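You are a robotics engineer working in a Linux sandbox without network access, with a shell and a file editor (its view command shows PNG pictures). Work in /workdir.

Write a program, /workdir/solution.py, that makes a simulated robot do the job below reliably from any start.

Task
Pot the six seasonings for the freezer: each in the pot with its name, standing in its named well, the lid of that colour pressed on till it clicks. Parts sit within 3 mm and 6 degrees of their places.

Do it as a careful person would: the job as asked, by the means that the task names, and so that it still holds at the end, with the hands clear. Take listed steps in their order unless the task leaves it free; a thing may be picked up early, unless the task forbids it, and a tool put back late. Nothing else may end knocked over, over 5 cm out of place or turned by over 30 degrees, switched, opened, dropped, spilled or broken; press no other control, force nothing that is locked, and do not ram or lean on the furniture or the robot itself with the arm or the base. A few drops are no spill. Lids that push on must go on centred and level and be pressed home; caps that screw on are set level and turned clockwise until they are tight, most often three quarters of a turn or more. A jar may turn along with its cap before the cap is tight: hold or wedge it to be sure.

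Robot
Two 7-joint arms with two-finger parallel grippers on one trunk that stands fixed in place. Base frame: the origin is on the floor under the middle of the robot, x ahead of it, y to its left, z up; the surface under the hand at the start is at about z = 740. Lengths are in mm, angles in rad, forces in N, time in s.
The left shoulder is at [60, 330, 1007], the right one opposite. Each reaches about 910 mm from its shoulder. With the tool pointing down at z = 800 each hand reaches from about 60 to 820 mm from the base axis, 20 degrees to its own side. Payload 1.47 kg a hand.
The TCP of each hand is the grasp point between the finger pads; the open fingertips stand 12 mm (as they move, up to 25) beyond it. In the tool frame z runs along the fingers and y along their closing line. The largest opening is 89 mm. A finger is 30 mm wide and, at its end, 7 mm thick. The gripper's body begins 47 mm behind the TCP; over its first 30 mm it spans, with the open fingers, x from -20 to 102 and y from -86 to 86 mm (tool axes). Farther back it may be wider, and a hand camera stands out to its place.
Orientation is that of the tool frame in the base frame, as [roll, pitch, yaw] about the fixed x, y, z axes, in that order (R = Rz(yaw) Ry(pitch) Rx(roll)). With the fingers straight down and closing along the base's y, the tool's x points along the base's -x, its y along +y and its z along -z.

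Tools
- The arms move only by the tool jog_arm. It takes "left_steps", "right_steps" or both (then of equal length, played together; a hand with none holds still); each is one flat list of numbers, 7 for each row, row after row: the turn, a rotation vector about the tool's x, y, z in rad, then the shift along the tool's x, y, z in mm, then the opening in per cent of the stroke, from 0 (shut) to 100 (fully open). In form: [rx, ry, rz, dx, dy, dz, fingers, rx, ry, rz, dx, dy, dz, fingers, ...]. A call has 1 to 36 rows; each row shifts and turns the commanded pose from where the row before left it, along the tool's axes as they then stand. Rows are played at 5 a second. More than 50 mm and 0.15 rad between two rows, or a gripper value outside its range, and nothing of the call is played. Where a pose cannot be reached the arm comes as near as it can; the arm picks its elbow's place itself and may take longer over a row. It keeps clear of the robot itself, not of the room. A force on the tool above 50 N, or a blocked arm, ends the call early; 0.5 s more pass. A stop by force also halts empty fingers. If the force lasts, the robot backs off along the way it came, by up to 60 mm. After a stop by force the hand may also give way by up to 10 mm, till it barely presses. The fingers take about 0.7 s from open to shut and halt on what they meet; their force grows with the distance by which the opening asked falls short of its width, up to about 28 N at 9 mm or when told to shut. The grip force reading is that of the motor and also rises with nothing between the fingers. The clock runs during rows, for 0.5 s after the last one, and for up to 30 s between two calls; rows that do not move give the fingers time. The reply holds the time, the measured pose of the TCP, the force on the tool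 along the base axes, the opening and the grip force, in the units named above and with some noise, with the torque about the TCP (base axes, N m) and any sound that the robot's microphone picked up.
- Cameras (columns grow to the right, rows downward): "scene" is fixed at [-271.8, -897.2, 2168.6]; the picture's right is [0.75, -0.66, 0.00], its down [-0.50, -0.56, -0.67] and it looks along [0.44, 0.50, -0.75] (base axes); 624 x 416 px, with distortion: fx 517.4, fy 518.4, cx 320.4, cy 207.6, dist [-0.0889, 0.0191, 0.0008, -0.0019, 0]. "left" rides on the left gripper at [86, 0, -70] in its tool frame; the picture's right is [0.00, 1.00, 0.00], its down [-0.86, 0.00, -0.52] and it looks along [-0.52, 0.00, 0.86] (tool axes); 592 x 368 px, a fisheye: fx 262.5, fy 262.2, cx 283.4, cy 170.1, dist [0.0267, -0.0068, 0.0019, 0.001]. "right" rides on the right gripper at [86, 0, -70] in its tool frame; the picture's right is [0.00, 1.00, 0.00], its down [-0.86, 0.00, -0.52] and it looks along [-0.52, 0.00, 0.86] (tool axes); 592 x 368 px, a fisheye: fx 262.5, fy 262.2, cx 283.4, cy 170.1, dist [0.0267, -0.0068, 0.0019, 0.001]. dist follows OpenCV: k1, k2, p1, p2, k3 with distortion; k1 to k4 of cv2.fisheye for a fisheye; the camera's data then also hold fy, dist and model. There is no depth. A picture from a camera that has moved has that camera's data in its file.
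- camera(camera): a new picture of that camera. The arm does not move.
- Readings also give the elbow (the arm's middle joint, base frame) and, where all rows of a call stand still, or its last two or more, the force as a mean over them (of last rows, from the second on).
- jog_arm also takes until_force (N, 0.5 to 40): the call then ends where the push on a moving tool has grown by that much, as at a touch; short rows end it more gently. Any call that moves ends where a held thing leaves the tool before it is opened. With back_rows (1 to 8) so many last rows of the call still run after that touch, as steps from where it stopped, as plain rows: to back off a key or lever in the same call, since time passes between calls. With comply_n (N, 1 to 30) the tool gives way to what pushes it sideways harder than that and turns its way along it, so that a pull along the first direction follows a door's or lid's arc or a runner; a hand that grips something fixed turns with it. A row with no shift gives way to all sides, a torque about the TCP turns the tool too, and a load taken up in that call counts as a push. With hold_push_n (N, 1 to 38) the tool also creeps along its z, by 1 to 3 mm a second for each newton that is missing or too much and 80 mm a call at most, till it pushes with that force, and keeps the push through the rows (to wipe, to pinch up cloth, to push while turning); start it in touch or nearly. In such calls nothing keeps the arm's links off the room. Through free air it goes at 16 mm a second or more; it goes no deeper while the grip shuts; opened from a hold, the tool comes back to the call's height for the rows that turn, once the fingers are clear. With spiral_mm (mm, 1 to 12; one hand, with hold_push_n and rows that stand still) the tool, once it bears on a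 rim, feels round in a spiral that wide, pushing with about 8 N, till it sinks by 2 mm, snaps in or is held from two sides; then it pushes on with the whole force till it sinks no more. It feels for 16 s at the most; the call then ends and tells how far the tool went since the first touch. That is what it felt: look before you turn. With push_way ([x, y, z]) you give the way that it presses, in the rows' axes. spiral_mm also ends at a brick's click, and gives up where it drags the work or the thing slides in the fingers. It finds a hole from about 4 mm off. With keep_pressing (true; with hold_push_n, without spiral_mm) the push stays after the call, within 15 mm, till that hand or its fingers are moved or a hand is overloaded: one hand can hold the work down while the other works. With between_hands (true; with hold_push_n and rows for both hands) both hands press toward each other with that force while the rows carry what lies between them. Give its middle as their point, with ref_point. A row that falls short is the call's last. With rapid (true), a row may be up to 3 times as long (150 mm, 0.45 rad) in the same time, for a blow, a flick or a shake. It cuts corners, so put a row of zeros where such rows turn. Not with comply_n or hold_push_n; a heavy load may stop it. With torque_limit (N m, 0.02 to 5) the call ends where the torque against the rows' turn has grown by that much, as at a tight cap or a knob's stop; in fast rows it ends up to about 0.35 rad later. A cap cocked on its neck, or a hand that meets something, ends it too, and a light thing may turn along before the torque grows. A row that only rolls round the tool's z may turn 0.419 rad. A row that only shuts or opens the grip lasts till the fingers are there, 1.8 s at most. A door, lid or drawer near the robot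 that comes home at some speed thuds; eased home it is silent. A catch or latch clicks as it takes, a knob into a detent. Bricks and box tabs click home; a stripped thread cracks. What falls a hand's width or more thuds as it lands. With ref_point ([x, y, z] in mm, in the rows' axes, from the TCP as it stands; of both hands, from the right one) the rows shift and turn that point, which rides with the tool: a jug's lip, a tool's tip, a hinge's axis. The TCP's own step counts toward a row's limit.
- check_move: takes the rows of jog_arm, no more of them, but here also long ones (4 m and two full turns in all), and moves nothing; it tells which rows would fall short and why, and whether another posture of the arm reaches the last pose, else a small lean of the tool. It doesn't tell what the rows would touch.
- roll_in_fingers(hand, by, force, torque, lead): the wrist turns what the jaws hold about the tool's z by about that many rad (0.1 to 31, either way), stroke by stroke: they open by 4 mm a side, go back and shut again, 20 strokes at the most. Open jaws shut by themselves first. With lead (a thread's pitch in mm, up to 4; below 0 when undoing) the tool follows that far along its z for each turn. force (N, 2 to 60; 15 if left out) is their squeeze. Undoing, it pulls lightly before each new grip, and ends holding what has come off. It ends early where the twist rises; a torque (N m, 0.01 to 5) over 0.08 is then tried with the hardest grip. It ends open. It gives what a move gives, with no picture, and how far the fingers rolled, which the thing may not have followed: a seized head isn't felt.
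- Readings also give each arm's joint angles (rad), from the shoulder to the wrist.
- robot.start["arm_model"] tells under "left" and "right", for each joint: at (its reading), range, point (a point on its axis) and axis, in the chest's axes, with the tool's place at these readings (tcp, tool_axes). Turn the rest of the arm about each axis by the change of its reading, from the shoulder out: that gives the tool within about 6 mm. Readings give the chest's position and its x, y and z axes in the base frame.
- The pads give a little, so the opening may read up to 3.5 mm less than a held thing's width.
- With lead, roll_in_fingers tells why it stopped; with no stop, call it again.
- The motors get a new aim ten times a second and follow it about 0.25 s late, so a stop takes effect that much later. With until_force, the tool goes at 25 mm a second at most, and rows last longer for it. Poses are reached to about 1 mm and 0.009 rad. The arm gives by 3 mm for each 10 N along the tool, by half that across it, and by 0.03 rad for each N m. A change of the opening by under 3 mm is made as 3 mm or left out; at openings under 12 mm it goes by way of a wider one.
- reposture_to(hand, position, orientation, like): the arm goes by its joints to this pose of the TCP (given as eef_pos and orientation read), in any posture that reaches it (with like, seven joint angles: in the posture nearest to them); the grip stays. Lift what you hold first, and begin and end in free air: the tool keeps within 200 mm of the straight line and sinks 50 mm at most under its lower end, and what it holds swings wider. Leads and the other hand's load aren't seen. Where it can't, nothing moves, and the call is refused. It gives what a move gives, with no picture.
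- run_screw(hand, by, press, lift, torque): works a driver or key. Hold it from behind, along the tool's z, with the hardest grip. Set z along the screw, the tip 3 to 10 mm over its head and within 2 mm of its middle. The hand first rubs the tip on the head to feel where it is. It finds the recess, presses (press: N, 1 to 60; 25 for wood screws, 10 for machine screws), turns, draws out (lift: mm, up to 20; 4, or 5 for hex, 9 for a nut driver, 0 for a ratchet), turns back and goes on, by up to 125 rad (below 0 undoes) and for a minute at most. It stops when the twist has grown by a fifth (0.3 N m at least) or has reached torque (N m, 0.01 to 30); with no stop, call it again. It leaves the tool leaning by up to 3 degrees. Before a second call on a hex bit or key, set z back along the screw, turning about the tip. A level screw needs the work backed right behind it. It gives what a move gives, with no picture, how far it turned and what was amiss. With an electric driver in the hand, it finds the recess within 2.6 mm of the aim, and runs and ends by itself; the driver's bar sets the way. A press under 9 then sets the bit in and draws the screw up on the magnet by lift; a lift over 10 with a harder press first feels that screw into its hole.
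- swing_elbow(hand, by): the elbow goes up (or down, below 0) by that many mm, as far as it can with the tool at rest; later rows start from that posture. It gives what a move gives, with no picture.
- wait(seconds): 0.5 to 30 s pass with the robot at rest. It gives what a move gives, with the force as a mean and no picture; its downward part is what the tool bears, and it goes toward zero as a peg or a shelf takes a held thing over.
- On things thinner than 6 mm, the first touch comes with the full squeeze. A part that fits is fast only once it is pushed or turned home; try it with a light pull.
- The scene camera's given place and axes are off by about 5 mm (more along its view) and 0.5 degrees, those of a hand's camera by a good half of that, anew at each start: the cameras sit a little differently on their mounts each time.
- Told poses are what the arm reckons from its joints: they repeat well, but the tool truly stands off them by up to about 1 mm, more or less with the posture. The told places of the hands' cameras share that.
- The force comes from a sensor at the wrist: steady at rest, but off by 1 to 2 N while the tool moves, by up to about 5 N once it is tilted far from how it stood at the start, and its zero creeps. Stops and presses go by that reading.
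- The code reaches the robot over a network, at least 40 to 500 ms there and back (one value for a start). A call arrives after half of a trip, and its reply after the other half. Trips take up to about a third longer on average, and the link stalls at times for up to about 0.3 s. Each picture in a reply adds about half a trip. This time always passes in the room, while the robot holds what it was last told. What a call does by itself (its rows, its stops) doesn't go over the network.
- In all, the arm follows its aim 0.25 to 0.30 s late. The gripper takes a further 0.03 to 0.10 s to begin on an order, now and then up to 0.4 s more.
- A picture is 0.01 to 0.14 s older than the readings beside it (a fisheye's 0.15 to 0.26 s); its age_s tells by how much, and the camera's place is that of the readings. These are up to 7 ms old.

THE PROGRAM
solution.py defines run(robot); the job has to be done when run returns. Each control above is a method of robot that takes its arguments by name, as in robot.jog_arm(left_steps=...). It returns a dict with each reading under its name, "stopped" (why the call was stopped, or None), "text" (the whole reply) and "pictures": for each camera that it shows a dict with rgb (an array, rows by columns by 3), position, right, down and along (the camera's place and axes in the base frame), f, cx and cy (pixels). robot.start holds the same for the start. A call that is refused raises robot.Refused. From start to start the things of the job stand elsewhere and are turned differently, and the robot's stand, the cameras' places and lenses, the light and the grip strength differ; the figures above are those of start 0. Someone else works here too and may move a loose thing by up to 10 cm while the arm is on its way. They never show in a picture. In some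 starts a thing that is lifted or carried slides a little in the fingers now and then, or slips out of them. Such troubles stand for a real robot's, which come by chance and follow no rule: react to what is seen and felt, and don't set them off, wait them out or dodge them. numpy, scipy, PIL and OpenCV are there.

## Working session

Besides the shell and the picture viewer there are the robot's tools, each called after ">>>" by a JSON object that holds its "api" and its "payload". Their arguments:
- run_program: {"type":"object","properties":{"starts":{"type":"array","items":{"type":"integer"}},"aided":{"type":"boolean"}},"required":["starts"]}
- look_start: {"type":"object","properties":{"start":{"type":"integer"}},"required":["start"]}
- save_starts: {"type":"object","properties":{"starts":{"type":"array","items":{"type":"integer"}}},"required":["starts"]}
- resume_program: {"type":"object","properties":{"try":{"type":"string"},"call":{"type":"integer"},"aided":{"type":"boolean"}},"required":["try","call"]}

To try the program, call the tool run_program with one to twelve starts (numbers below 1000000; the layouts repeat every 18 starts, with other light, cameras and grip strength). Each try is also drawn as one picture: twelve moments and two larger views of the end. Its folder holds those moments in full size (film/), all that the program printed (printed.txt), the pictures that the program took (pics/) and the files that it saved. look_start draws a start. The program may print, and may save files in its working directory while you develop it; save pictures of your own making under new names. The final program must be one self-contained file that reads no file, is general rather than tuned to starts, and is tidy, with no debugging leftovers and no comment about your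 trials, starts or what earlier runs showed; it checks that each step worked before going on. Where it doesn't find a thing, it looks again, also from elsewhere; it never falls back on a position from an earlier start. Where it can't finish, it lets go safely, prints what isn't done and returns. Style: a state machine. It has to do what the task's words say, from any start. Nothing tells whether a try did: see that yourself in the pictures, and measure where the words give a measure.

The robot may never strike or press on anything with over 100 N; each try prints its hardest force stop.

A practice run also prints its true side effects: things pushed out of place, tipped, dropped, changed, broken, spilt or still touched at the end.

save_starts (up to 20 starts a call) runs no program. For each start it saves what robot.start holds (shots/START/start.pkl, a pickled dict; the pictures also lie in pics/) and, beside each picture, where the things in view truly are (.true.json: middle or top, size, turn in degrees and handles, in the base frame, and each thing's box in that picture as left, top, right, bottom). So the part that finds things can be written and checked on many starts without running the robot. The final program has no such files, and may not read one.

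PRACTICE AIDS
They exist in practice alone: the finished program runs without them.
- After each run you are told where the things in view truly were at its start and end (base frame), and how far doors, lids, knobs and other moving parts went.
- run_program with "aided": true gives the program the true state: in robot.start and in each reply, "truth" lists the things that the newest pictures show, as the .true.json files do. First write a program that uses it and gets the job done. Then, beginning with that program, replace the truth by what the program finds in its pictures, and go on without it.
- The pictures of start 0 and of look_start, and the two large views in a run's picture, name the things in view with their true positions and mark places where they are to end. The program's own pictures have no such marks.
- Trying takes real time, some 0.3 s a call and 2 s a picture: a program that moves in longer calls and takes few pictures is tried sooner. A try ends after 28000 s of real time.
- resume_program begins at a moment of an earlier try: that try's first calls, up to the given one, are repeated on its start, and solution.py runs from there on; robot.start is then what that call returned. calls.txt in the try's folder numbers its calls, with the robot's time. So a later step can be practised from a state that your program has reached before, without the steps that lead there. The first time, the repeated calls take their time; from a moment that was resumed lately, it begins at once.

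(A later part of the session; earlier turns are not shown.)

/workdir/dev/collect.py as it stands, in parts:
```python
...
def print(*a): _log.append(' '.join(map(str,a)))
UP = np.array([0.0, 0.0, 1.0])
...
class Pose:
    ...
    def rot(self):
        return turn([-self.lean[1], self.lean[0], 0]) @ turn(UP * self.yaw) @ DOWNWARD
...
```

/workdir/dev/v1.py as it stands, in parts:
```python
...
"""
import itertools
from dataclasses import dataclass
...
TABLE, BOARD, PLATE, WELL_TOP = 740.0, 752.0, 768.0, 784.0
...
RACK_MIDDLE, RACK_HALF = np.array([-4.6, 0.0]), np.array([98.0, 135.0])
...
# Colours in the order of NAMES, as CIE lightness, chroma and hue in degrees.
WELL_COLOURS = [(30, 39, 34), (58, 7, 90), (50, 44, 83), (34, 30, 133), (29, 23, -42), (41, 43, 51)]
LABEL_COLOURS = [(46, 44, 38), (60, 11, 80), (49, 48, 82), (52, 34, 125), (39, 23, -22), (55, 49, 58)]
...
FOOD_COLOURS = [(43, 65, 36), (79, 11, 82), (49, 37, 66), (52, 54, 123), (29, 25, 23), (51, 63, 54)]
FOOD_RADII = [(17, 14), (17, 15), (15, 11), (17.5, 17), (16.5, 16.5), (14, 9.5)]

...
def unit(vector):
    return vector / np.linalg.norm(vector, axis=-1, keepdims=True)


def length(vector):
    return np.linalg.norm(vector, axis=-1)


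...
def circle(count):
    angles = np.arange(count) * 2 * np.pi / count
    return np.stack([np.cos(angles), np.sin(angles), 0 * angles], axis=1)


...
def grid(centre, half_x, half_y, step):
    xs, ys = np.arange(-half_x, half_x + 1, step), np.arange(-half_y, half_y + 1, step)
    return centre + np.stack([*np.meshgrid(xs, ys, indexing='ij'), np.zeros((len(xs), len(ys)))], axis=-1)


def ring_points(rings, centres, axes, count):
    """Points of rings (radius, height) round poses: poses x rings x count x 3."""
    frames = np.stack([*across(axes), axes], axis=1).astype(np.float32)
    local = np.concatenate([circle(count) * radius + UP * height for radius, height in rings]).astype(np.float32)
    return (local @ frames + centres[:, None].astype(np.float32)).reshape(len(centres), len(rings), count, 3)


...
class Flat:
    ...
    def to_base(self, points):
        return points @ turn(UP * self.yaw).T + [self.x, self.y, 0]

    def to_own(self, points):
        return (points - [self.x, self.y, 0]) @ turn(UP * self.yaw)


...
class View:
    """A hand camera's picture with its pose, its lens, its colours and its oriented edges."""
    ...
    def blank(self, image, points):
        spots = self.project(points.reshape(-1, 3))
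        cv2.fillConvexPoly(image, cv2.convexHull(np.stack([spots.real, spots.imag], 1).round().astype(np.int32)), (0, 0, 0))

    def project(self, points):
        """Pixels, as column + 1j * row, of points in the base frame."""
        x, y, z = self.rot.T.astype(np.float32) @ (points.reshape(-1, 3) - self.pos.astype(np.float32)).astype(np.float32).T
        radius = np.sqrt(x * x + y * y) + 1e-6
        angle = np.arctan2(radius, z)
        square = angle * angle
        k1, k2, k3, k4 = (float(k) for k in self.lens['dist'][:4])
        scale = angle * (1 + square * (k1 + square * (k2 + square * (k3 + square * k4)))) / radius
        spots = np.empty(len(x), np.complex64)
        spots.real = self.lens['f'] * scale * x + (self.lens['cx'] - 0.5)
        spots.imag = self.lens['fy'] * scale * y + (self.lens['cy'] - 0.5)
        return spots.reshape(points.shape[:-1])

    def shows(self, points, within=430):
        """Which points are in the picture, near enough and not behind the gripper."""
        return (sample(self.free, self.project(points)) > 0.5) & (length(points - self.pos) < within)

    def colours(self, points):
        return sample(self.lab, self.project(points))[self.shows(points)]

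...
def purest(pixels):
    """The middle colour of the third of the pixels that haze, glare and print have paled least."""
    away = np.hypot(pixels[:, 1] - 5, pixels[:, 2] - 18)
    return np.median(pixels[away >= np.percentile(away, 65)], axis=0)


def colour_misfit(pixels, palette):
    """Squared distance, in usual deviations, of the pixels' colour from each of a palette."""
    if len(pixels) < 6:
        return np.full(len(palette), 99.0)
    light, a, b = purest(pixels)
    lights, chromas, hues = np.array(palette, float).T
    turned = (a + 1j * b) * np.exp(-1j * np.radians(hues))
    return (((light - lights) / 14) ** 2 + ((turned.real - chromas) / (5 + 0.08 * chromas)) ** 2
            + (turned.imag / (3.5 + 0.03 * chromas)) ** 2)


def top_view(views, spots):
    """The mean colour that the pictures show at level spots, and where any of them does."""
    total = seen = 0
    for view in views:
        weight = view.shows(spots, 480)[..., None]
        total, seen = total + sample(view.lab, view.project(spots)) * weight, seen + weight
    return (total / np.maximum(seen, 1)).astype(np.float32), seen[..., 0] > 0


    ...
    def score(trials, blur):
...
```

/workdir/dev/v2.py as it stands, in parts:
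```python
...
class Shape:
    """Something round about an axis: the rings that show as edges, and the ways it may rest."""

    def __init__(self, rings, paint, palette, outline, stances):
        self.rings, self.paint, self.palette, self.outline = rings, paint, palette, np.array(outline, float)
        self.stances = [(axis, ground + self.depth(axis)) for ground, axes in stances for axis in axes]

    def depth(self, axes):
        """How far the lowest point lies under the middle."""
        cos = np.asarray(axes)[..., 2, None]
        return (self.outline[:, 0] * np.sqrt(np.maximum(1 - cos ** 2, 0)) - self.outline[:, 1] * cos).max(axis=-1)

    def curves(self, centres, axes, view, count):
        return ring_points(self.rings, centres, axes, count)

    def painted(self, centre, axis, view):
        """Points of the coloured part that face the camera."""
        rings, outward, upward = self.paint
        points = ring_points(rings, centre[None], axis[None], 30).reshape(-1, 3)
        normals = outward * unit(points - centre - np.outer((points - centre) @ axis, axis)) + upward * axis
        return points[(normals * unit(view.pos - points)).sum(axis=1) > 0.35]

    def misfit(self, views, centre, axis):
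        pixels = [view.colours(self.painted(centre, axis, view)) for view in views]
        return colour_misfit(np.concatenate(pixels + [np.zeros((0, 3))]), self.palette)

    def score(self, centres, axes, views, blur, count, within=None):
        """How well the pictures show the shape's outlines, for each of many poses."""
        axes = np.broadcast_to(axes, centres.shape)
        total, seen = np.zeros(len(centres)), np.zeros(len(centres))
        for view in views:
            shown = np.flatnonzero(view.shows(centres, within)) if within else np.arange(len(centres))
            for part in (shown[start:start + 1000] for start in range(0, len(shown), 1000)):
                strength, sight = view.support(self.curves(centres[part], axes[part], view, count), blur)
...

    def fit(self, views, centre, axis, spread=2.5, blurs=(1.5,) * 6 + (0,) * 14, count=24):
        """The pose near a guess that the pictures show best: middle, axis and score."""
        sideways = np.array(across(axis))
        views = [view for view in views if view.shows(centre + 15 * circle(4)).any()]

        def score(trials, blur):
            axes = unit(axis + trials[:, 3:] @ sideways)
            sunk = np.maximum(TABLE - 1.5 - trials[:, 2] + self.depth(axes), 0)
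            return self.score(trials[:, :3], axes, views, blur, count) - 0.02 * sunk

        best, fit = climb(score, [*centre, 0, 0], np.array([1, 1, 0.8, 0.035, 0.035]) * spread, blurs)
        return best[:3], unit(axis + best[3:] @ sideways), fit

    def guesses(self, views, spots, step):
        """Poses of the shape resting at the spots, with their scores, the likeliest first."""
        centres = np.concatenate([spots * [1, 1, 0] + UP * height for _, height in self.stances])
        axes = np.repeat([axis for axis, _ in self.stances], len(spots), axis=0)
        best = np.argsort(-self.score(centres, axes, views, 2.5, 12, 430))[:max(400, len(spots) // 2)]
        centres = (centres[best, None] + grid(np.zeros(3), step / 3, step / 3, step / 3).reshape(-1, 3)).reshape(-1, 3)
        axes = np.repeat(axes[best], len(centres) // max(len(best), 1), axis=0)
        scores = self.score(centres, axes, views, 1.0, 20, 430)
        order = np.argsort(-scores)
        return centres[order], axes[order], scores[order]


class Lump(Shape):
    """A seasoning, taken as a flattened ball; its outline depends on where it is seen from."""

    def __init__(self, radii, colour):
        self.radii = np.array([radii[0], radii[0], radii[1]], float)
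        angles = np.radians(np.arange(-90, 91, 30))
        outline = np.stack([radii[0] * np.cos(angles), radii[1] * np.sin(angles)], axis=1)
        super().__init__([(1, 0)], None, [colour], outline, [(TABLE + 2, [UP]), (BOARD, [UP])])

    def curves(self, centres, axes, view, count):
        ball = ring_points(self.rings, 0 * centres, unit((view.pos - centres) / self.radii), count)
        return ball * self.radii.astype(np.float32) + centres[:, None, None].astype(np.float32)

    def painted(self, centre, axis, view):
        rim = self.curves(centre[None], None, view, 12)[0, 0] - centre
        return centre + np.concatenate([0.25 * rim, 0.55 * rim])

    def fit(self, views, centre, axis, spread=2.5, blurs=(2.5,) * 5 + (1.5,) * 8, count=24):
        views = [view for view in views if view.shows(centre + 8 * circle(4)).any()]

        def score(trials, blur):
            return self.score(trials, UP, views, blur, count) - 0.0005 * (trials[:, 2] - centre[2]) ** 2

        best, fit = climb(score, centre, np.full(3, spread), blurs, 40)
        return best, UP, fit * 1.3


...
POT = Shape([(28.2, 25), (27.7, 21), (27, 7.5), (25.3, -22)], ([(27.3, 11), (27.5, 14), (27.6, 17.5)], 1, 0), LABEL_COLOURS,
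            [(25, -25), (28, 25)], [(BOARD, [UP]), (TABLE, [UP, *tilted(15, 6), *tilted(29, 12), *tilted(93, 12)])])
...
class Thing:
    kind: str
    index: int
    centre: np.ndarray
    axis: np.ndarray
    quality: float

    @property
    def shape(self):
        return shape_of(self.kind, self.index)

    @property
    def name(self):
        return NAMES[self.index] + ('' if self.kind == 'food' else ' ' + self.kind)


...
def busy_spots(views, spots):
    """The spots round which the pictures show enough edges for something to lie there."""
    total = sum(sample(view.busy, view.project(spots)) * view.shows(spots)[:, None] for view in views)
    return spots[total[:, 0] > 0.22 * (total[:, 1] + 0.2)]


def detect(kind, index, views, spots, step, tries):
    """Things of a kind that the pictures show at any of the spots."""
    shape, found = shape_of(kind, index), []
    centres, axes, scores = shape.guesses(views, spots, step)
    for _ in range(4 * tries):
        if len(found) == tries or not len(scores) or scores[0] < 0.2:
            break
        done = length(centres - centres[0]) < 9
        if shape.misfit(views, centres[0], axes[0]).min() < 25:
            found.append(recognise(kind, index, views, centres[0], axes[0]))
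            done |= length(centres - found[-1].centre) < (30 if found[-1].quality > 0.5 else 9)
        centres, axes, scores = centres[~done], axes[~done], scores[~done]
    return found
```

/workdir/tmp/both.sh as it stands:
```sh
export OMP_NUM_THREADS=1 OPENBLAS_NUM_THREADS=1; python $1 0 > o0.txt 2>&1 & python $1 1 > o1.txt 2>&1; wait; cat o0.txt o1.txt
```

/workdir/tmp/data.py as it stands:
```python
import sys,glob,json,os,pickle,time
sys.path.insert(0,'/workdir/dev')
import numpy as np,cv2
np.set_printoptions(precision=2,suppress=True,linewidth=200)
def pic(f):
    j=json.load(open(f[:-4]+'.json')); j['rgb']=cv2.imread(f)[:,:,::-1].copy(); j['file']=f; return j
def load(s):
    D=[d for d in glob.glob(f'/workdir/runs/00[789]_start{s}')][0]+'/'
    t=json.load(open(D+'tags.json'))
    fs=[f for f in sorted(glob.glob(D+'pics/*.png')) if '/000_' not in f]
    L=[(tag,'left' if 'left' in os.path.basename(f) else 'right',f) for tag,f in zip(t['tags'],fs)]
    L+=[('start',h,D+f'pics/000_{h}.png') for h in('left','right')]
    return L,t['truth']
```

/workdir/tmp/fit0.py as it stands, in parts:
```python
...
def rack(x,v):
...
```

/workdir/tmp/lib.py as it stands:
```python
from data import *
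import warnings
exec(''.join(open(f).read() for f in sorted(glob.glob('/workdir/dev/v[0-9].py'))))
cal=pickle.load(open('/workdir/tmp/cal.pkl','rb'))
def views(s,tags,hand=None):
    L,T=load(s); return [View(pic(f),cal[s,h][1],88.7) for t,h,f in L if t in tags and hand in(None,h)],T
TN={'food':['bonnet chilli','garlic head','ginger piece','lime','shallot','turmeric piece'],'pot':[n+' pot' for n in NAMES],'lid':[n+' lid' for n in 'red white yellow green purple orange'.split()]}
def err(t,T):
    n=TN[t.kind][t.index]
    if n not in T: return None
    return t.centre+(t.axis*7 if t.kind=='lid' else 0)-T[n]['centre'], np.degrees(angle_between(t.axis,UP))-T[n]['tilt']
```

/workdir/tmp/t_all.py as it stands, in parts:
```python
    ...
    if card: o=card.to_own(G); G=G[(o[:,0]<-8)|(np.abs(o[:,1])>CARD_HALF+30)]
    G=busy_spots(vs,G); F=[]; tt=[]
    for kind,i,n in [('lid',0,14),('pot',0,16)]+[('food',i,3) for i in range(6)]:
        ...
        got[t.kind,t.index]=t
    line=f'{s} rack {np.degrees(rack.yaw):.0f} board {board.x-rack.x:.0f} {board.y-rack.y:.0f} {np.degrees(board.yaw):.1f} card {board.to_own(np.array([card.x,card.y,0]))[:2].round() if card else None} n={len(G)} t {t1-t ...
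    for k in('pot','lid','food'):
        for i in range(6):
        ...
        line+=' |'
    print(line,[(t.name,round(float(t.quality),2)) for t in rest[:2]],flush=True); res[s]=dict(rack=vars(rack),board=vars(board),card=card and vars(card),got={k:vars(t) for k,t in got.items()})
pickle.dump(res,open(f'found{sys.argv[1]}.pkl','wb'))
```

```bash
cd /workdir; python - <<'E'
import re
s=open('dev/v1.py').read()
a=s.index("WELL_COLOURS ="); b=s.index("FOOD_RADII")
s=s[:a]+'''WELL_COLOURS = [(36, 46, 34), (55, 6, 90), (58, 52, 85), (38, 34, 136), (31, 29, -46), (47, 51, 52)]
LABEL_COLOURS = [(41, 53, 40), (63, 9, 85), (58, 55, 84), (48, 44, 128), (35, 25, -22), (56, 57, 58)]
LID_COLOURS = [(48, 67, 34), (92, 3, 90), (83, 70, 95), (59, 54, 138), (45, 54, -47), (65, 64, 60)]
FOOD_COLOURS = [(44, 71, 37), (78, 10, 88), (56, 42, 66), (57, 58, 124), (27, 28, 21), (56, 68, 54)]
'''+s[b:]
open('dev/v1.py','w').write(s)
s=open('dev/v2.py').read()
s=s.replace('''    def fit(self, views, centre, axis, spread=2.5, blurs=(2.5,)''','''    def misfit(self, views, centre, axis):
        """The colour's misfit, raised where the inside looks like the surroundings, as in a ring."""
        steps = []
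        for view in views:
            rim = self.curves(centre[None], None, view, 16)[0, 0] - centre
            inside, outside = view.colours(centre + 0.45 * rim), view.colours(centre + 1.5 * rim)
            if min(len(inside), len(outside)) > 8:
                steps.append(np.median(length(outside - np.median(inside, axis=0))))
        return super().misfit(views, centre, axis) + 25 * np.exp(-(np.median(steps or [0]) / 10) ** 2)

    def fit(self, views, centre, axis, spread=2.5, blurs=(2.5,)''')
s=s.replace("0.22 * (total","0.25 * (total")
s+='''

def clashes(first, second):
    return length(first.centre - second.centre) < 13 * sum(1 if thing.kind == 'food' else 1.6 for thing in (first, second))


def identify(views, spots, step, wanted, known=()):
    """The wanted things (kind, index) that the pictures show at the spots, clear of the known ones."""
    found = {}
    spots = busy_spots(views, spots)

    def accept(things, least):
        for thing in sorted(things, key=lambda thing: -thing.quality):
            key = thing.kind, thing.index
            if thing.quality > least and key not in found and not any(clashes(thing, other) for other in [*known, *found.values()]):
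                found[key] = thing

    def open_spots(gap):
        taken = [length((spots - thing.centre)[:, :2]) < gap for thing in [*known, *found.values()] if thing.kind != 'food']
        return spots[~np.any(taken + [np.zeros(len(spots), bool)], axis=0)]

    things = []
    for kind in ('lid', 'pot'):
        count = sum(key[0] == kind for key in wanted)
        if count:
            things += detect(kind, 0, views, open_spots(40), step, 4 + 2 * count)
            accept(things, 0.58)
    for kind, index in wanted:
        if kind == 'food':
            things += detect(kind, index, views, open_spots(27), step, 5)
    accept(things, 0.35)
    return {key: thing for key, thing in found.items() if key in wanted}, [t for t in things if t.quality>0.3 and not any(clashes(t,o) for o in found.values())]
'''
open('dev/v2.py','w').write(s)
s=open('tmp/t_all.py').read()
a=s.index("    G=busy_spots"); b=s.index("    line=f'{s} rack")
s=s[:a]+"    got,rest=identify(vs,G,6,[(k,i) for k in('pot','lid','food') for i in range(6)]); rest.sort(key=lambda t:-t.quality)\n    line=f'{s} {time.time()-t2:.0f}s'\n"+s[s.index("    for k in('pot','lid','food'):"):]
open('tmp/t_all.py','w').write(s)
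E
cd tmp; bash both.sh t_all.py
```

```text
0 14s 0.66 0.48 0.67 0.73 0.77 0.69 | 0.82 0.78 0.73 0.77(!6) 0.65 0.76 | 0.87 0.55 MISS 0.97 0.90(!5) 0.74 | [('ginger', 0.33), ('ginger', 0.32)]
2 13s 0.62 0.55 0.70 0.76 0.80 0.72 | 0.79 0.91 0.68 0.88 0.73 0.82 | 0.98 0.70 0.58 1.01 0.92(!5) 0.46 | [('ginger', 0.43), ('ginger', 0.37)]
4 13s 0.71 0.60 0.59 0.77 0.56 0.72 | 0.79 0.82 0.89 0.79 0.75 0.82 | 0.97 0.74 0.43(!161) 0.96 0.90 0.73 | [('ginger', 0.42), ('garlic pot', 0.4)]
6 13s 0.68 0.52 0.68 0.57 0.72 0.64 | 0.66 0.89 0.82 0.76(!5) 0.84 0.79 | 0.78 0.62 0.54(!198) 0.99 0.93(!5) 0.56 | [('ginger', 0.54), ('ginger', 0.48)]
8 15s 0.71 0.55 0.59 0.71 0.59 0.66 | 0.77 0.73 0.80 0.81 0.66 0.72 | 0.96 0.65 0.50(!161) 0.95 0.92 0.55 | [('ginger', 0.49), ('garlic pot', 0.4)]
10 15s 0.70 0.52 0.64 0.69 0.70 0.67 | 0.56 0.73 0.62 0.72 0.62 0.72 | 0.82 0.61 0.59 1.00 0.85(!5) 0.74 | [('ginger', 0.31)]
12 12s 0.79 0.67 0.73 0.68 0.81 0.80 | 0.78 0.76 0.76 0.77 0.74 0.77 | 0.93 0.69 0.60 0.97 0.89 0.81 | [('garlic pot', 0.36), ('garlic pot', 0.35)]
14 13s 0.69 0.62 0.70 0.72 0.80 0.74 | 0.87 0.80 0.79 0.78 0.79 0.77 | 0.96 0.55(!5) 0.43(!161) 0.99 0.95(!5) 0.74 | [('garlic pot', 0.44), ('garlic pot', 0.41)]
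16 13s 0.74 0.51 0.71 0.72 0.76 0.75 | 0.85 0.85 0.76 0.83 0.84 0.71 | 0.98 0.64 0.65 1.03 0.98 0.80 | [('ginger', 0.47), ('ginger', 0.4)]
1 15s 0.67 0.64 0.59 0.68 0.68 0.72 | 0.83 0.74 0.74 0.66 0.65 0.73 | 0.88 0.66(!6) MISS 0.90 0.79 0.66 | [('garlic pot', 0.4), ('garlic pot', 0.4)]
3 13s 0.68 0.61 0.63 0.68 0.59 0.69 | 0.57 0.81 0.83 0.72 0.75 0.68 | 0.92 0.67 0.51(!159) 0.93 0.95 0.69 | [('ginger', 0.48), ('garlic pot', 0.44)]
5 14s 0.70 0.59 0.68 0.71 0.72 0.65 | 0.87 0.96 0.83 0.87 0.84 0.81 | 0.96 0.65 0.59 1.01 0.89(!5) 0.56 | [('garlic pot', 0.44), ('garlic pot', 0.44)]
7 14s 0.77 0.67 0.72 MISS 0.75 0.77 | 0.80 0.83 0.77 0.70 0.82 0.72 | 0.93 0.51 0.65 0.95 0.90 0.69 | [('ginger', 0.55), ('garlic', 0.41)]
9 15s 0.69 0.44(!738) 0.65 0.73 0.73 0.72 | 0.81 0.86 0.69 0.81 0.76 0.74 | 1.00 0.60 0.59 1.01 0.93 0.81 | [('ginger', 0.39), ('garlic pot', 0.38)]
11 18s 0.62 0.54 0.63 0.65 0.65 0.67 | 0.77 0.74 0.61 0.70 0.85 0.61 | 0.97 0.48 0.56 0.91 0.91(!5) 0.73 | [('garlic pot', 0.38), ('garlic pot', 0.37)]
13 14s 0.60 0.51 0.62 0.64 0.54 0.68 | 0.78 0.89 0.81 0.75 0.63 0.77 | 0.91 0.61 0.46(!197) 0.93 0.89(!5) 0.57 | [('ginger', 0.43), ('ginger', 0.37)]
15 14s 0.75 0.66 0.76 0.66 0.48 0.78 | 0.80 0.79 0.76 0.86 0.77 0.78 | 0.97 0.62 0.47(!159) 1.00 0.97 0.77 | [('garlic pot', 0.38), ('garlic pot', 0.38)]
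17 13s 0.68 0.54 0.65 0.68 0.70 0.59 | 0.87 0.79 0.77 0.77 0.76 0.80 | 0.92 0.69 0.52 0.96 0.90(!5) 0.60 | [('ginger', 0.43), ('ginger', 0.38)]
```

```bash
cd /workdir/tmp; cat > t_gin.py <<'E'
from lib import *
F={**pickle.load(open('found0.pkl','rb')),**pickle.load(open('found1.pkl','rb'))}
rows=[]
for s in (0,1,4,6,11,13,15,8):
    vs,T=views(s,('rack','survey')); p=np.array(T['ginger piece']['centre']); sh=FOODS[2]
    V_=sorted([v for v in vs if v.shows(p[None])[0]],key=lambda v:length(v.pos-p))
    row=[]
    c,a,f=sh.fit(vs,p,UP)
    for v in V_[:7]:
        z=v.project(c); k=5; im=cv2.getRectSubPix(v.lens['rgb'][...,::-1].copy(),(48,48),(z.real.item(),z.imag.item())); im=cv2.resize(im,None,fx=4,fy=4,interpolation=cv2.INTER_CUBIC)
        for q in v.project(sh.curves(c[None],None,v,16)[0,0])-z: cv2.circle(im,(int(q.real*4+96),int(q.imag*4+96)),1,(255,0,0),-1)
        row.append(im)
    while len(row)<7: row.append(0*im)
    rows.append(np.hstack(row))
    def feat(c):
        I=[];O=[];R=[]
        for v in vs:
            rim=sh.curves(c[None],None,v,16)[0,0]-c; I.append(v.colours(c+np.concatenate([.3*rim,.6*rim]))); O.append(v.colours(c+1.5*rim)); R.append(v.colours(c+.85*rim))
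        I,O,R=map(np.concatenate,(I,O,R)); return f'in {np.median(I,0).round()} sd {I[:,0].std():.0f} rim {np.median(R,0).round()} out {np.median(O,0).round()}'
    print(s,(c-p).round(1),round(f,2),feat(c)); g=F[s]['got'].get(('food',2))
    if g and length(g['centre']-p)>10: print('     false',feat(g['centre']))
cv2.imwrite('a.png',np.vstack(rows[:5]))
E
python t_gin.py
```

```text
0 [-0.5 -1.2 -1.3] 0.59 in [48. 14. 33.] sd 10 rim [46. 12. 29.] out [67.  6. 27.]
1 [-0.1 -0.  -1.5] 0.49 in [35. 12. 26.] sd 9 rim [33. 11. 24.] out [51.  6. 20.]
4 [ 1.3  0.3 -1.1] 0.52 in [45. 15. 32.] sd 9 rim [40. 13. 28.] out [57.  7. 28.]
     false in [56.  9. 32.] sd 10 rim [74.  3. 19.] out [61. 11. 36.]
6 [-0.4 -0.5 -1.4] 0.55 in [47. 16. 33.] sd 10 rim [42. 15. 31.] out [60. 10. 31.]
     false in [68.  8. 29.] sd 10 rim [79.  3. 15.] out [76.  8. 34.]
11 [ 0.  -0.6 -1.5] 0.6 in [56. 17. 40.] sd 12 rim [52. 15. 35.] out [80.  7. 32.]
13 [ 1.1 -0.5 -0.9] 0.54 in [48. 18. 35.] sd 9 rim [44. 15. 30.] out [60. 10. 31.]
     false in [66.  7. 27.] sd 8 rim [82.  3. 11.] out [70.  8. 30.]
15 [-0.8 -0.7 -0.9] 0.59 in [48. 13. 31.] sd 11 rim [42. 12. 28.] out [61.  6. 28.]
     false in [62.  9. 30.] sd 8 rim [81.  2. 15.] out [67. 10. 34.]
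8 [ 0.1  0.2 -0.1] 0.56 in [54. 17. 37.] sd 9 rim [47. 15. 34.] out [67.  9. 31.]
     false in [62.  8. 31.] sd 7 rim [80.  3. 17.] out [64. 10. 35.]
```

View /workdir/tmp/a.png

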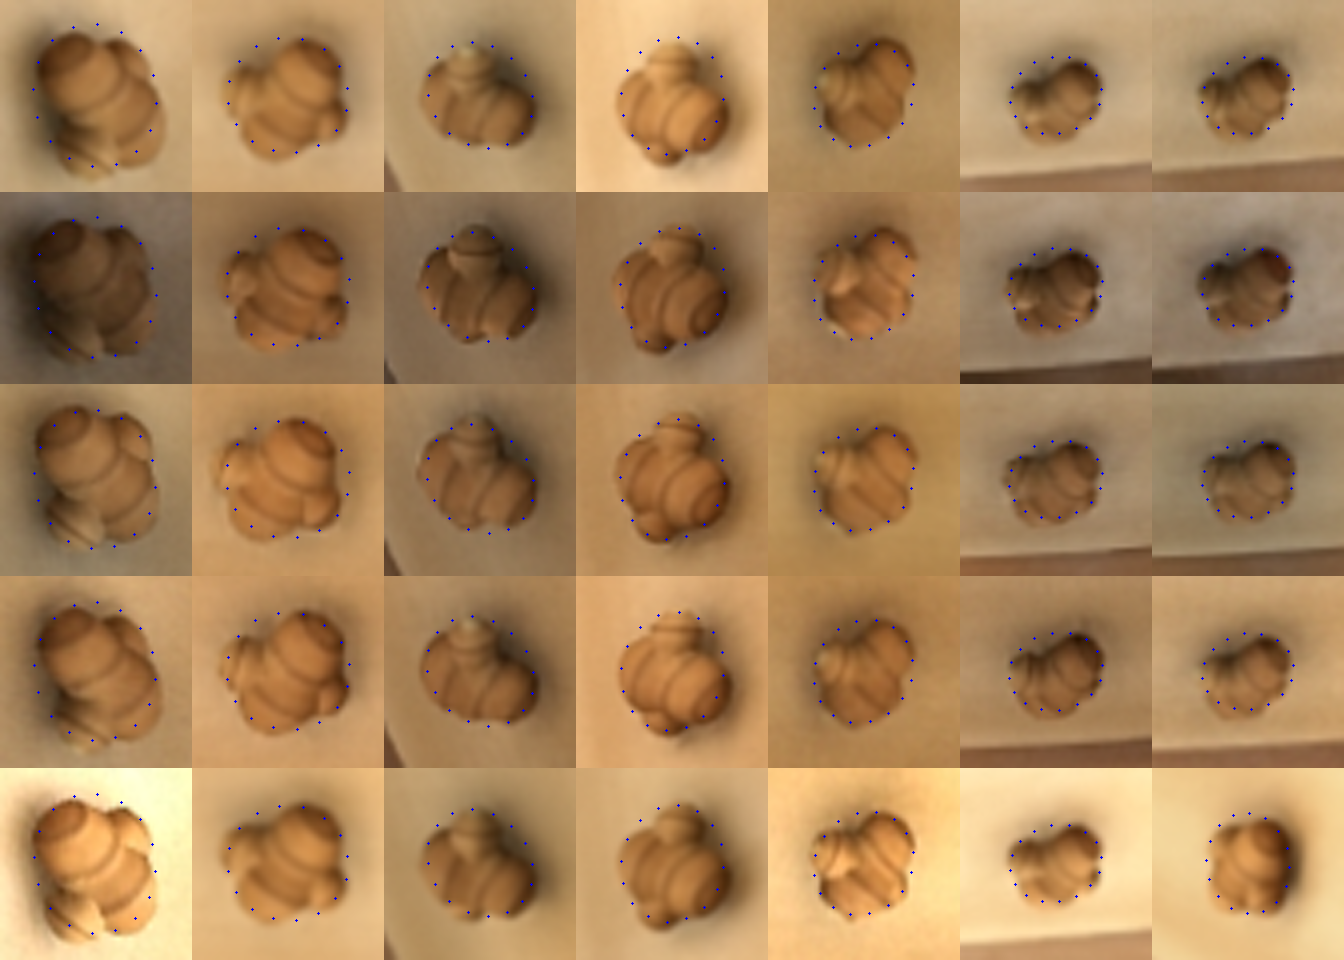

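```bash
cd /workdir; python - <<'E'
s=open('dev/v1.py').read()
a=s.index("def colour_misfit"); b=s.index("    lights, chromas, hues")
s=s[:a]+'''def colour_misfit(colour, palette):
    """Squared distance, in usual deviations, of a colour from each of a palette."""
    light, a, b = colour
'''+s[b:]
s=s.replace("FOOD_COLOURS = [(44, 71, 37), (78, 10, 88), (56, 42, 66), (57, 58, 124), (27, 28, 21), (56, 68, 54)]","FOOD_COLOURS = [(40, 63, 36), (76, 12, 80), (48, 36, 66), (49, 52, 123), (27, 25, 24), (49, 62, 54)]")
open('dev/v1.py','w').write(s)
s=open('dev/v2.py').read()
s=s.replace('''        pixels = [view.colours(self.painted(centre, axis, view)) for view in views]
        return colour_misfit(np.concatenate(pixels + [np.zeros((0, 3))]), self.palette)
''','''        """How far the colour at a pose lies from each of the shape's colours."""
        pixels = np.concatenate([view.colours(self.painted(centre, axis, view)) for view in views])
        return colour_misfit(purest(pixels), self.palette) if len(pixels) > 5 else np.full(len(self.palette), 99.0)
''')
a=s.index("    def painted(self, centre, axis, view):\n        rim"); b=s.index("    def fit(self, views, centre, axis, spread=2.5, blurs=(2.5,)")
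s=s[:a]+'''    def misfit(self, views, centre, axis):
        """Both the middle and the rim must have the colour, and the surroundings must not."""
        rims = [self.curves(centre[None], None, view, 16)[0, 0] - centre for view in views]
        zones = [np.concatenate([view.colours(centre + share * rim) for view, rim in zip(views, rims)])
                 for share in (0.4, 0.8, 1.5)]
        if min(map(len, zones)) < 6:
            return np.array([99.0])
        middle, rim = np.median(zones[0], axis=0), np.median(zones[1], axis=0)
        step = np.median(length(zones[2] - (middle + rim) / 2))
        return np.maximum(colour_misfit(middle, self.palette), colour_misfit(rim, self.palette)) + 20 * np.exp(-(step / 8) ** 2)

'''+s[b:]
s=s.replace("scores = self.score(centres, axes, views, 1.0, 20, 430)","scores = self.score(centres, axes, views, self.blurs[0], 20, 430)")
s=s.replace('''the ways it may rest."""
''','''the ways it may rest."""
    blurs = (1.2,) * 6 + (0,) * 14
''').replace('''where it is seen from."""
''','''where it is seen from."""
    blurs = (2.5,) * 5 + (1.5,) * 8
''')
s=s.replace(", blurs=(1.5,) * 6 + (0,) * 14, count=24",", count=24").replace(", blurs=(2.5,) * 5 + (1.5,) * 8, count=24",", count=24").replace("* spread, blurs)","* spread, self.blurs)").replace("np.full(3, spread), blurs, 40","np.full(3, spread), self.blurs, 40")
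s=s.replace('''    for _ in range(4 * tries):''','''    for _ in range(40 + tries):''').replace("centres[0], axes[0]).min() < 25","centres[0], axes[0]).min() < 12").replace("done = length(centres - centres[0]) < 9","done = length(centres - centres[0]) < 12")
s=s.replace('''            things += detect(kind, index, views, open_spots(27), step, 5)
''','''            things += detect(kind, index, views, open_spots(27), step, 3)
''')
open('dev/v2.py','w').write(s)
E
cd tmp; bash both.sh t_all.py
cat > t_dbg.py <<'E'
from lib import *
poses={**pickle.load(open('poses0.pkl','rb')),**pickle.load(open('poses1.pkl','rb'))}
rows=[]
for s,n in ((7,'lime pot'),(9,'garlic pot')):
    vs,T=views(s,('rack','survey')); p,a,f=poses[s][n]; print(T[n],p,a,f,POT.fit(vs,p,a),POT.misfit(vs,p,a),len(busy_spots(vs,p[None])))
    L,_=load(s); cl=[View(pic(f),cal[s,h][1],88.7) for t,h,f in L if t==n]
    V_=sorted([v for v in vs if v.shows(p[None])[0]],key=lambda v:length(v.pos-p)); row=[]
    for v in (cl+V_)[:5]:
        z=v.project(p); im=cv2.getRectSubPix(v.lens['rgb'][...,::-1].copy(),(130,130),(z.real.item(),z.imag.item())); im=cv2.resize(im,None,fx=2.5,fy=2.5,interpolation=cv2.INTER_CUBIC)
        for q in v.project(POT.curves(p[None],a[None],v,24).reshape(-1,3))-z: cv2.circle(im,(int(q.real*2.5+162),int(q.imag*2.5+162)),1,(255,0,0),-1)
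        row.append(im)
    while len(row)<5: row.append(0*im)
    rows.append(np.hstack(row))
cv2.imwrite('a.png',np.vstack(rows))
E
python t_dbg.py
```

```text
0 14s 0.66 0.48 0.67 0.73 0.77 0.69 | 0.82 0.78 0.73 0.77(!6) 0.65 0.76 | 0.85 0.57 0.57 0.95 0.86(!5) 0.74 | [('garlic pot', 0.35)]
2 11s 0.62 0.55 0.69 0.76 0.80 0.72 | 0.79 0.91 0.68 0.88 0.73 0.82 | 0.96 0.70 0.58 1.00 0.88(!5) 0.40 | [('ginger', 0.54)]
4 12s 0.71 0.60 0.59 0.77 0.56 0.72 | 0.79 0.82 0.89 0.79 0.75 0.82 | 0.96 0.77 0.63(!161) 0.95 0.84 0.73 | [('ginger', 0.49), ('garlic', 0.48)]
6 12s 0.68 0.52 0.68 0.57 0.72 0.64 | 0.66 0.89 0.83 0.76(!5) 0.84 0.79 | 0.74 0.73 0.65(!160) 0.98 0.89(!5) 0.51 | [('ginger', 0.51)]
8 14s 0.71 0.55 0.59 0.71 0.59 0.66 | 0.77 0.73 0.80 0.81 0.66 0.72 | 0.96 0.67 0.56(!160) 0.93 0.88 0.54 | [('ginger', 0.54), ('garlic pot', 0.4)]
10 14s 0.70 0.52 0.64 0.69 0.70 0.67 | 0.56 0.73 0.62 0.72 0.62 0.72 | 0.77 0.65 0.59 1.00 0.82(!5) 0.71 | [('ginger', 0.5), ('ginger', 0.43)]
12 13s 0.79 0.67 0.73 0.68 0.81 0.80 | 0.78 0.76 0.76 0.77 0.74 0.77 | 0.92 0.68 0.61(!161) 0.92 0.86 0.79 | [('ginger', 0.6), ('garlic pot', 0.37)]
14 13s 0.69 0.61 0.70 0.72 0.80 0.74 | 0.87 0.80 0.79 0.78 0.79 0.77 | 0.95 0.57(!5) 0.58 0.98 0.92(!5) 0.73 | [('ginger', 0.55), ('garlic pot', 0.44)]
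16 12s 0.74 0.51 0.71 0.72 0.76 0.75 | 0.85 0.84 0.76 0.83 0.84 0.71 | 0.96 0.64 0.65 0.99 0.94 0.79 | [('ginger', 0.47), ('garlic', 0.39)]
1 13s 0.67 0.64 0.59 0.68 0.68 0.72 | 0.83 0.74 0.74 0.66 0.65 0.73 | 0.86 0.72(!6) 0.53(!161) 0.87 0.75(!5) 0.63 | [('garlic pot', 0.4), ('garlic pot', 0.4)]
3 12s 0.68 0.61 0.63 0.68 0.58 0.70 | 0.57 0.81 0.83 0.72 0.75 0.68 | 0.88 0.67 0.60(!159) 0.89 0.91 0.61 | [('ginger', 0.51), ('garlic pot', 0.44)]
5 13s 0.70 0.59 0.68 0.71 0.72 0.65 | 0.87 0.96 0.83 0.87 0.84 0.81 | 0.92 0.68 0.60 1.00 0.88(!5) 0.49 | [('garlic pot', 0.44), ('ginger', 0.44)]
7 13s 0.77 0.67 0.72 MISS 0.75 0.77 | 0.80 0.83 0.77 0.70 0.82 0.72 | 0.89 0.54 0.65 0.90 0.84 0.64 | [('ginger', 0.44), ('garlic', 0.42)]
9 14s 0.69 0.44(!738) 0.65 0.73 0.73 0.72 | 0.81 0.86 0.69 0.81 0.76 0.74 | 0.98 0.65 0.59 1.00 0.91 0.80 | [('garlic', 0.45), ('garlic', 0.4)]
11 19s 0.62 0.52 0.63 0.65 0.65 0.66 | 0.77 0.74 0.61 0.70 0.85 0.61 | 0.96 0.53 0.56 0.92 0.86(!5) 0.73 | [('garlic pot', 0.37), ('garlic pot', 0.37)]
13 14s 0.60 0.50 0.62 0.64 0.54 0.68 | 0.78 0.89 0.81 0.75 0.63 0.77 | 0.91 0.58 0.67(!161) 0.93 0.87(!5) 0.53 | [('ginger', 0.53), ('garlic', 0.41)]
15 13s 0.75 0.66 0.76 0.66 0.48 0.78 | 0.80 0.79 0.76 0.86 0.77 0.78 | 0.96 0.66 0.57 0.99 0.94 0.77 | [('ginger', 0.57), ('garlic', 0.51)]
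17 12s 0.68 0.54 0.64 0.68 0.70 0.59 | 0.87 0.79 0.77 0.77 0.76 0.80 | 0.89 0.75 0.55 0.96 0.88(!5) 0.57 | [('garlic', 0.5), ('garlic pot', 0.32)]
{'name': 'lime pot', 'centre': [343.0, 295.0, 766.0], 'size': [56.0, 56.0, 50.0], 'yaw': 89.0, 'tilt': 87, 'foot_top_z': [726.0, 807.0]} [343.02 294.68 766.57] [-1.    0.06  0.06] 0.48788865945941523 (array([343.12, 294.68, 766.64]), array([-1.  ,  0.07,  0.07]), 0.4671357654705575) [194.56 194.7   95.38   9.77 176.29 159.9 ] 1
{'name': 'garlic pot', 'centre': [349.0, 535.0, 773.0], 'size': [56.0, 56.0, 50.0], 'yaw': -24.0, 'tilt': 29, 'foot_top_z': [734.0, 813.0]} [349.15 535.24 773.58] [0.01 0.48 0.88] 0.5973246584188138 (array([349.64, 534.89, 773.59]), array([0.03, 0.44, 0.9 ]), 0.43300463601262434) [42.09  3.87 35.84 29.69 25.92 38.9 ] 1
```

View /workdir/tmp/a.png

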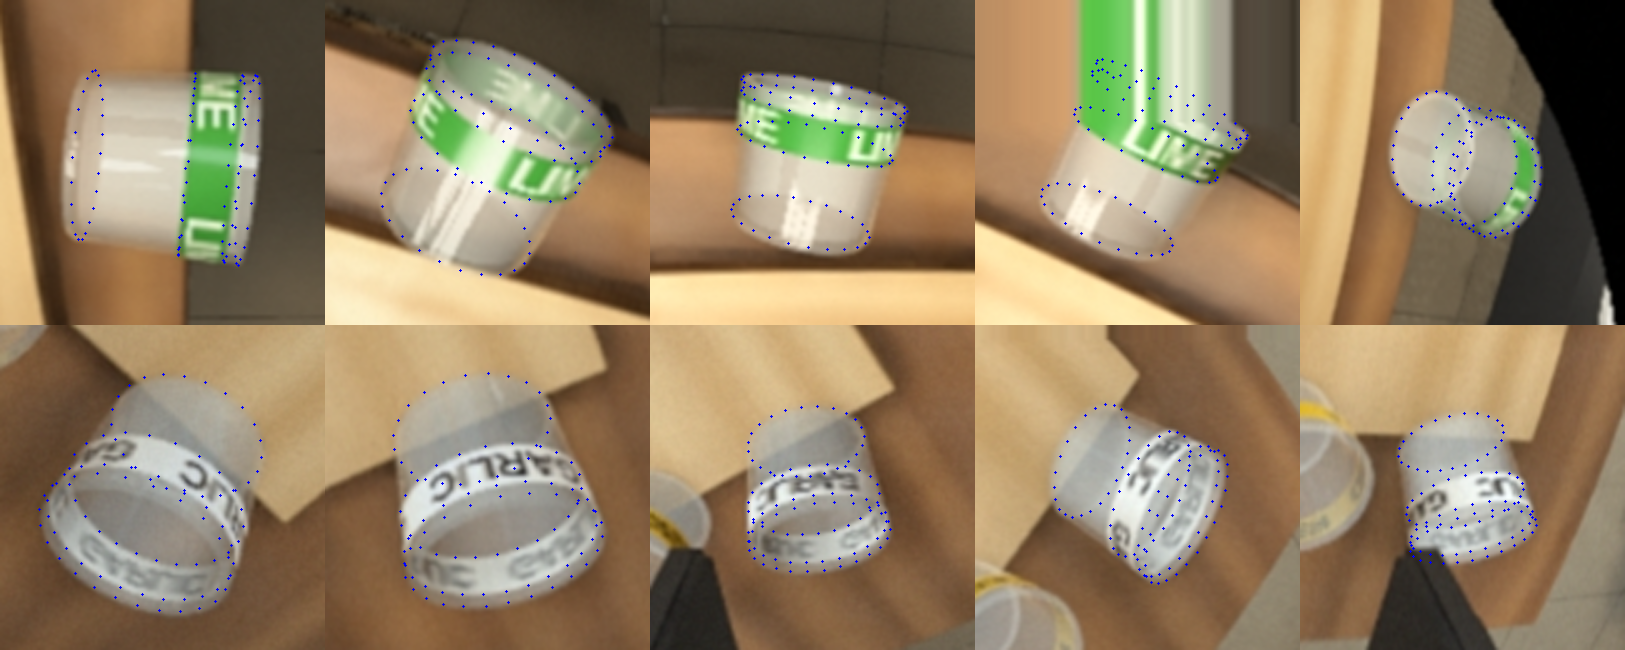

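```bash
cd /workdir; python - <<'E'
s=open('dev/v1.py').read()
a=s.index("    return (((light - lights)"); b=s.index("def top_view")
s=s[:a]+'''    lit = chromas * (light + 16) / (lights + 16)
    paler = turned.real - np.clip(turned.real, np.minimum(chromas, lit), np.maximum(chromas, lit))
    return ((light - lights) / 15) ** 2 + (paler / (5 + 0.06 * chromas)) ** 2 + (turned.imag / (3.5 + 0.03 * chromas)) ** 2


'''+s[b:]
s=s.replace('''    def project(self, points):''','''    def without(self, bodies):
        """This view with the parts left out that some bodies (clouds of points) cover."""
        view, free = copy.copy(self), self.free.copy()
        for body in bodies:
            if (unit(body.reshape(-1, 3) - self.pos) @ self.rot[:, 2]).min() > 0.1:
                self.blank(free, body)
        view.free, view.edge_maps = free, {0: self.edge_maps[0] * free[..., None]}
        return view

    def project(self, points):''').replace("import itertools","import copy\nimport itertools")
open('dev/v1.py','w').write(s)
s=open('dev/v2.py').read()
s=s.replace("return best, UP, fit * 1.3","return best, UP, min(fit * 1.3, 0.7)").replace("(0.4, 0.8, 1.5)","(0.4, 0.85, 1.5)")
s=s.replace('''    @property
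    def name(self):''','''    def hull(self, margin=0.0):
        """Points on the thing's outside, or a margin beyond it."""
        outline = self.shape.outline
        grown = outline + margin * np.stack([np.ones(len(outline)), np.sign(outline[:, 1])], axis=1)
        return ring_points(grown, self.centre[None], self.axis[None], 20).reshape(-1, 3).astype(float)

    @property
    def name(self):''')
a=s.index("def identify")
s=s[:a]+'''def identify(views, spots, step, wanted, known=(), fixtures=()):
    """The wanted things (kind, index) that the pictures show at the spots, clear of the known ones.

    What is plainly seen is taken first and covered up, so that its edges can't pass for more.
    """
    found = {}
    spots = busy_spots(views, spots)
    for least in (0.56, 0.3):
        for kind, index in [('lid', 0), ('pot', 0)] + [('food', index) for index in (0, 3, 4, 5, 1, 2)]:
            missing = [key for key in wanted if key not in found and key[0] == kind and (kind != 'food' or key[1] == index)]
            if not missing:
                continue
            others = [*known, *found.values()]
            for other in others:
                spots = spots[length((spots - other.centre)[:, :2]) > (14 if other.kind == 'food' else 30)]
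            opaque = [other.hull(1.5) for other in others if other.kind != 'pot' or kind == 'pot']
            covered = [view.without([*fixtures, *opaque]) for view in views]
            for thing in sorted(detect(kind, index, covered, spots, step, 2 + 2 * len(missing)), key=lambda thing: -thing.quality):
                key = thing.kind, thing.index
                if thing.quality > least and key not in found and not any(clashes(thing, other) for other in [*known, *found.values()]):
                    found[key] = thing
    return {key: thing for key, thing in found.items() if key in wanted}
'''
open('dev/v2.py','w').write(s)
s=open('tmp/t_all.py').read()
s=s.replace("    got,rest=identify(vs,G,6,[(k,i) for k in('pot','lid','food') for i in range(6)]); rest.sort(key=lambda t:-t.quality)","""    fx=[rack.to_base(grid(np.array([*RACK_MIDDLE,z]),99,136,2)[::9,::17].reshape(-1,3)) for z in (BOARD,PLATE)]; fx=[np.concatenate(fx)]
    ALL=[(k,i) for k in('pot','lid','food') for i in range(6)]; got=identify(vs,G,6,ALL,(),fx); t5=time.time()
    rest=sorted(identify(vs,G,6,ALL,list(got.values()),fx).values(),key=lambda t:-t.quality)""").replace("{time.time()-t2:.0f}s","{t5-t2:.0f}s").replace("(t.name,round(float(t.quality),2))","(t.name,round(float(t.quality),2),board.to_own(t.centre).round().tolist())")
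open('tmp/t_all.py','w').write(s)
E
cd tmp; bash both.sh t_all.py
```

```text
0 14s 0.66 0.48 0.67 0.73 0.77 0.69 | 0.82 0.78 0.73 0.77(!6) 0.65 0.76 | 0.68 0.55 0.57 0.66 0.64(!5) 0.67 | [('garlic pot', 0.45, [245.0, -317.0, 774.0])]
2 13s 0.62 0.55 0.70 0.76 0.80 0.72 | 0.79 0.91 0.68 0.89 0.73 0.82 | 0.68 0.66 0.59 0.66 0.62(!5) 0.40 | [('turmeric pot', 0.36, [172.0, -198.0, 774.0]), ('ginger', 0.34, [112.0, 231.0, 754.0])]
4 12s 0.71 0.60 0.60 0.77 0.57 0.72 | 0.80 0.82 0.89 0.79 0.75 0.82 | 0.69 0.69 0.50 0.68 0.63 0.69 | [('garlic', 0.47, [113.0, -125.0, 752.0]), ('ginger', 0.42, [112.0, 230.0, 755.0])]
6 15s 0.69 0.52 0.68 0.58 0.72 0.65 | 0.68 0.89 0.82 0.76(!5) 0.84 0.79 | 0.68 0.65 0.52 0.66 0.64(!5) 0.45 | [('garlic', 0.41, [113.0, -127.0, 757.0]), ('ginger', 0.4, [110.0, 232.0, 754.0])]
8 19s 0.71 0.55 0.59 0.72 0.60 0.66 | 0.80 0.73 0.80 0.81 0.66 0.72 | 0.68 0.67 0.55 0.66 0.63 0.52 | [('garlic pot', 0.4, [225.0, -346.0, 773.0]), ('ginger', 0.35, [111.0, 229.0, 756.0])]
10 16s 0.69 0.52 0.64 0.69 0.70 0.67 | 0.58 0.73 0.63 0.73 0.66 0.72 | 0.67 0.61 0.59 0.67 0.65(!5) 0.65 | [('garlic', 0.36, [113.0, -126.0, 750.0]), ('ginger', 0.31, [112.0, 231.0, 755.0])]
12 11s 0.79 0.67 0.74 0.68 0.81 0.80 | 0.78 0.76 0.76 0.78 0.78 0.77 | 0.68 0.68 0.60 0.65 0.65 0.67 | [('garlic pot', 0.38, [178.0, -179.0, 774.0]), ('ginger', 0.35, [112.0, 230.0, 755.0])]
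14 15s 0.69 0.62 0.70 0.73 0.80 0.74 | 0.88 0.80 0.79 0.79 0.78 0.77 | 0.69 0.56(!5) 0.58 0.67 0.64(!5) 0.68 | [('garlic pot', 0.45, [242.0, -281.0, 780.0]), ('garlic', 0.38, [235.0, -110.0, 761.0])]
16 16s 0.74 0.52 0.71 0.74 0.76 0.75 | 0.85 0.85 0.77 0.83 0.84 0.71 | 0.67 0.63 0.65 0.65 0.64 0.67 | [('garlic', 0.38, [114.0, -127.0, 756.0])]
1 12s 0.69 0.64 0.62 0.71 0.71 0.75 | 0.84 0.74 0.74 0.67 0.68 0.74 | 0.69 0.62(!6) 0.45 0.67 0.65(!5) 0.67 | [('garlic pot', 0.41, [206.0, -318.0, 774.0]), ('ginger', 0.34, [113.0, 228.0, 755.0])]
3 12s 0.69 0.61 0.63 0.71 0.59 0.70 | 0.63 0.81 0.83 0.73 0.77 0.68 | 0.66 0.67 0.53 0.67 0.64 0.62 | [('garlic', 0.45, [112.0, -125.0, 759.0]), ('garlic pot', 0.44, [215.0, -295.0, 774.0])]
5 13s 0.70 0.59 0.68 0.72 0.72 0.66 | 0.89 0.96 0.83 0.87 0.84 0.81 | 0.69 0.66 0.60 0.69 0.65(!5) 0.42 | [('garlic pot', 0.45, [208.0, -255.0, 776.0]), ('garlic', 0.41, [113.0, 231.0, 757.0])]
7 17s 0.79 0.67 0.73 MISS 0.75 0.78 | 0.80 0.83 0.77 0.70 0.84 0.72 | 0.68 0.53 0.65 0.67 0.64 0.61 | [('garlic', 0.41, [111.0, -125.0, 758.0]), ('ginger', 0.34, [110.0, 230.0, 756.0])]
9 18s 0.69 0.45(!738) 0.65 0.73 0.73 0.72 | 0.83 0.86 0.69 0.81 0.77 0.74 | 0.68 0.64 0.59 0.68 0.66 0.68 | [('garlic', 0.43, [111.0, 229.0, 755.0]), ('garlic pot', 0.4, [216.0, -77.0, 774.0])]
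11 22s 0.67 0.50 0.66 0.68 0.65 0.67 | 0.80 0.74 0.61 0.75 0.85 0.61 | 0.67 0.53 0.58 0.58 0.58(!5) 0.68 | [('garlic pot', 0.38, [174.0, -134.0, 777.0])]
13 19s 0.60 0.51 0.62 0.64 0.54 0.69 | 0.78 0.89 0.81 0.75 0.63 0.77 | 0.69 0.57 0.53 0.66 0.65(!5) 0.56 | [('ginger', 0.42, [114.0, 230.0, 753.0]), ('garlic', 0.38, [114.0, -128.0, 752.0])]
15 16s 0.75 0.66 0.76 0.66 0.48 0.79 | 0.82 0.79 0.76 0.86 0.77 0.77 | 0.69 0.63 0.58 0.68 0.64 0.68 | [('turmeric pot', 0.51, [-143.0, 83.0, 772.0]), ('garlic', 0.5, [111.0, -125.0, 759.0])]
17 17s 0.69 0.54 0.65 0.69 0.70 0.60 | 0.88 0.79 0.77 0.77 0.80 0.80 | 0.68 0.69 0.55 0.69 0.65(!5) 0.56 | [('garlic', 0.48, [113.0, -126.0, 750.0])]
```

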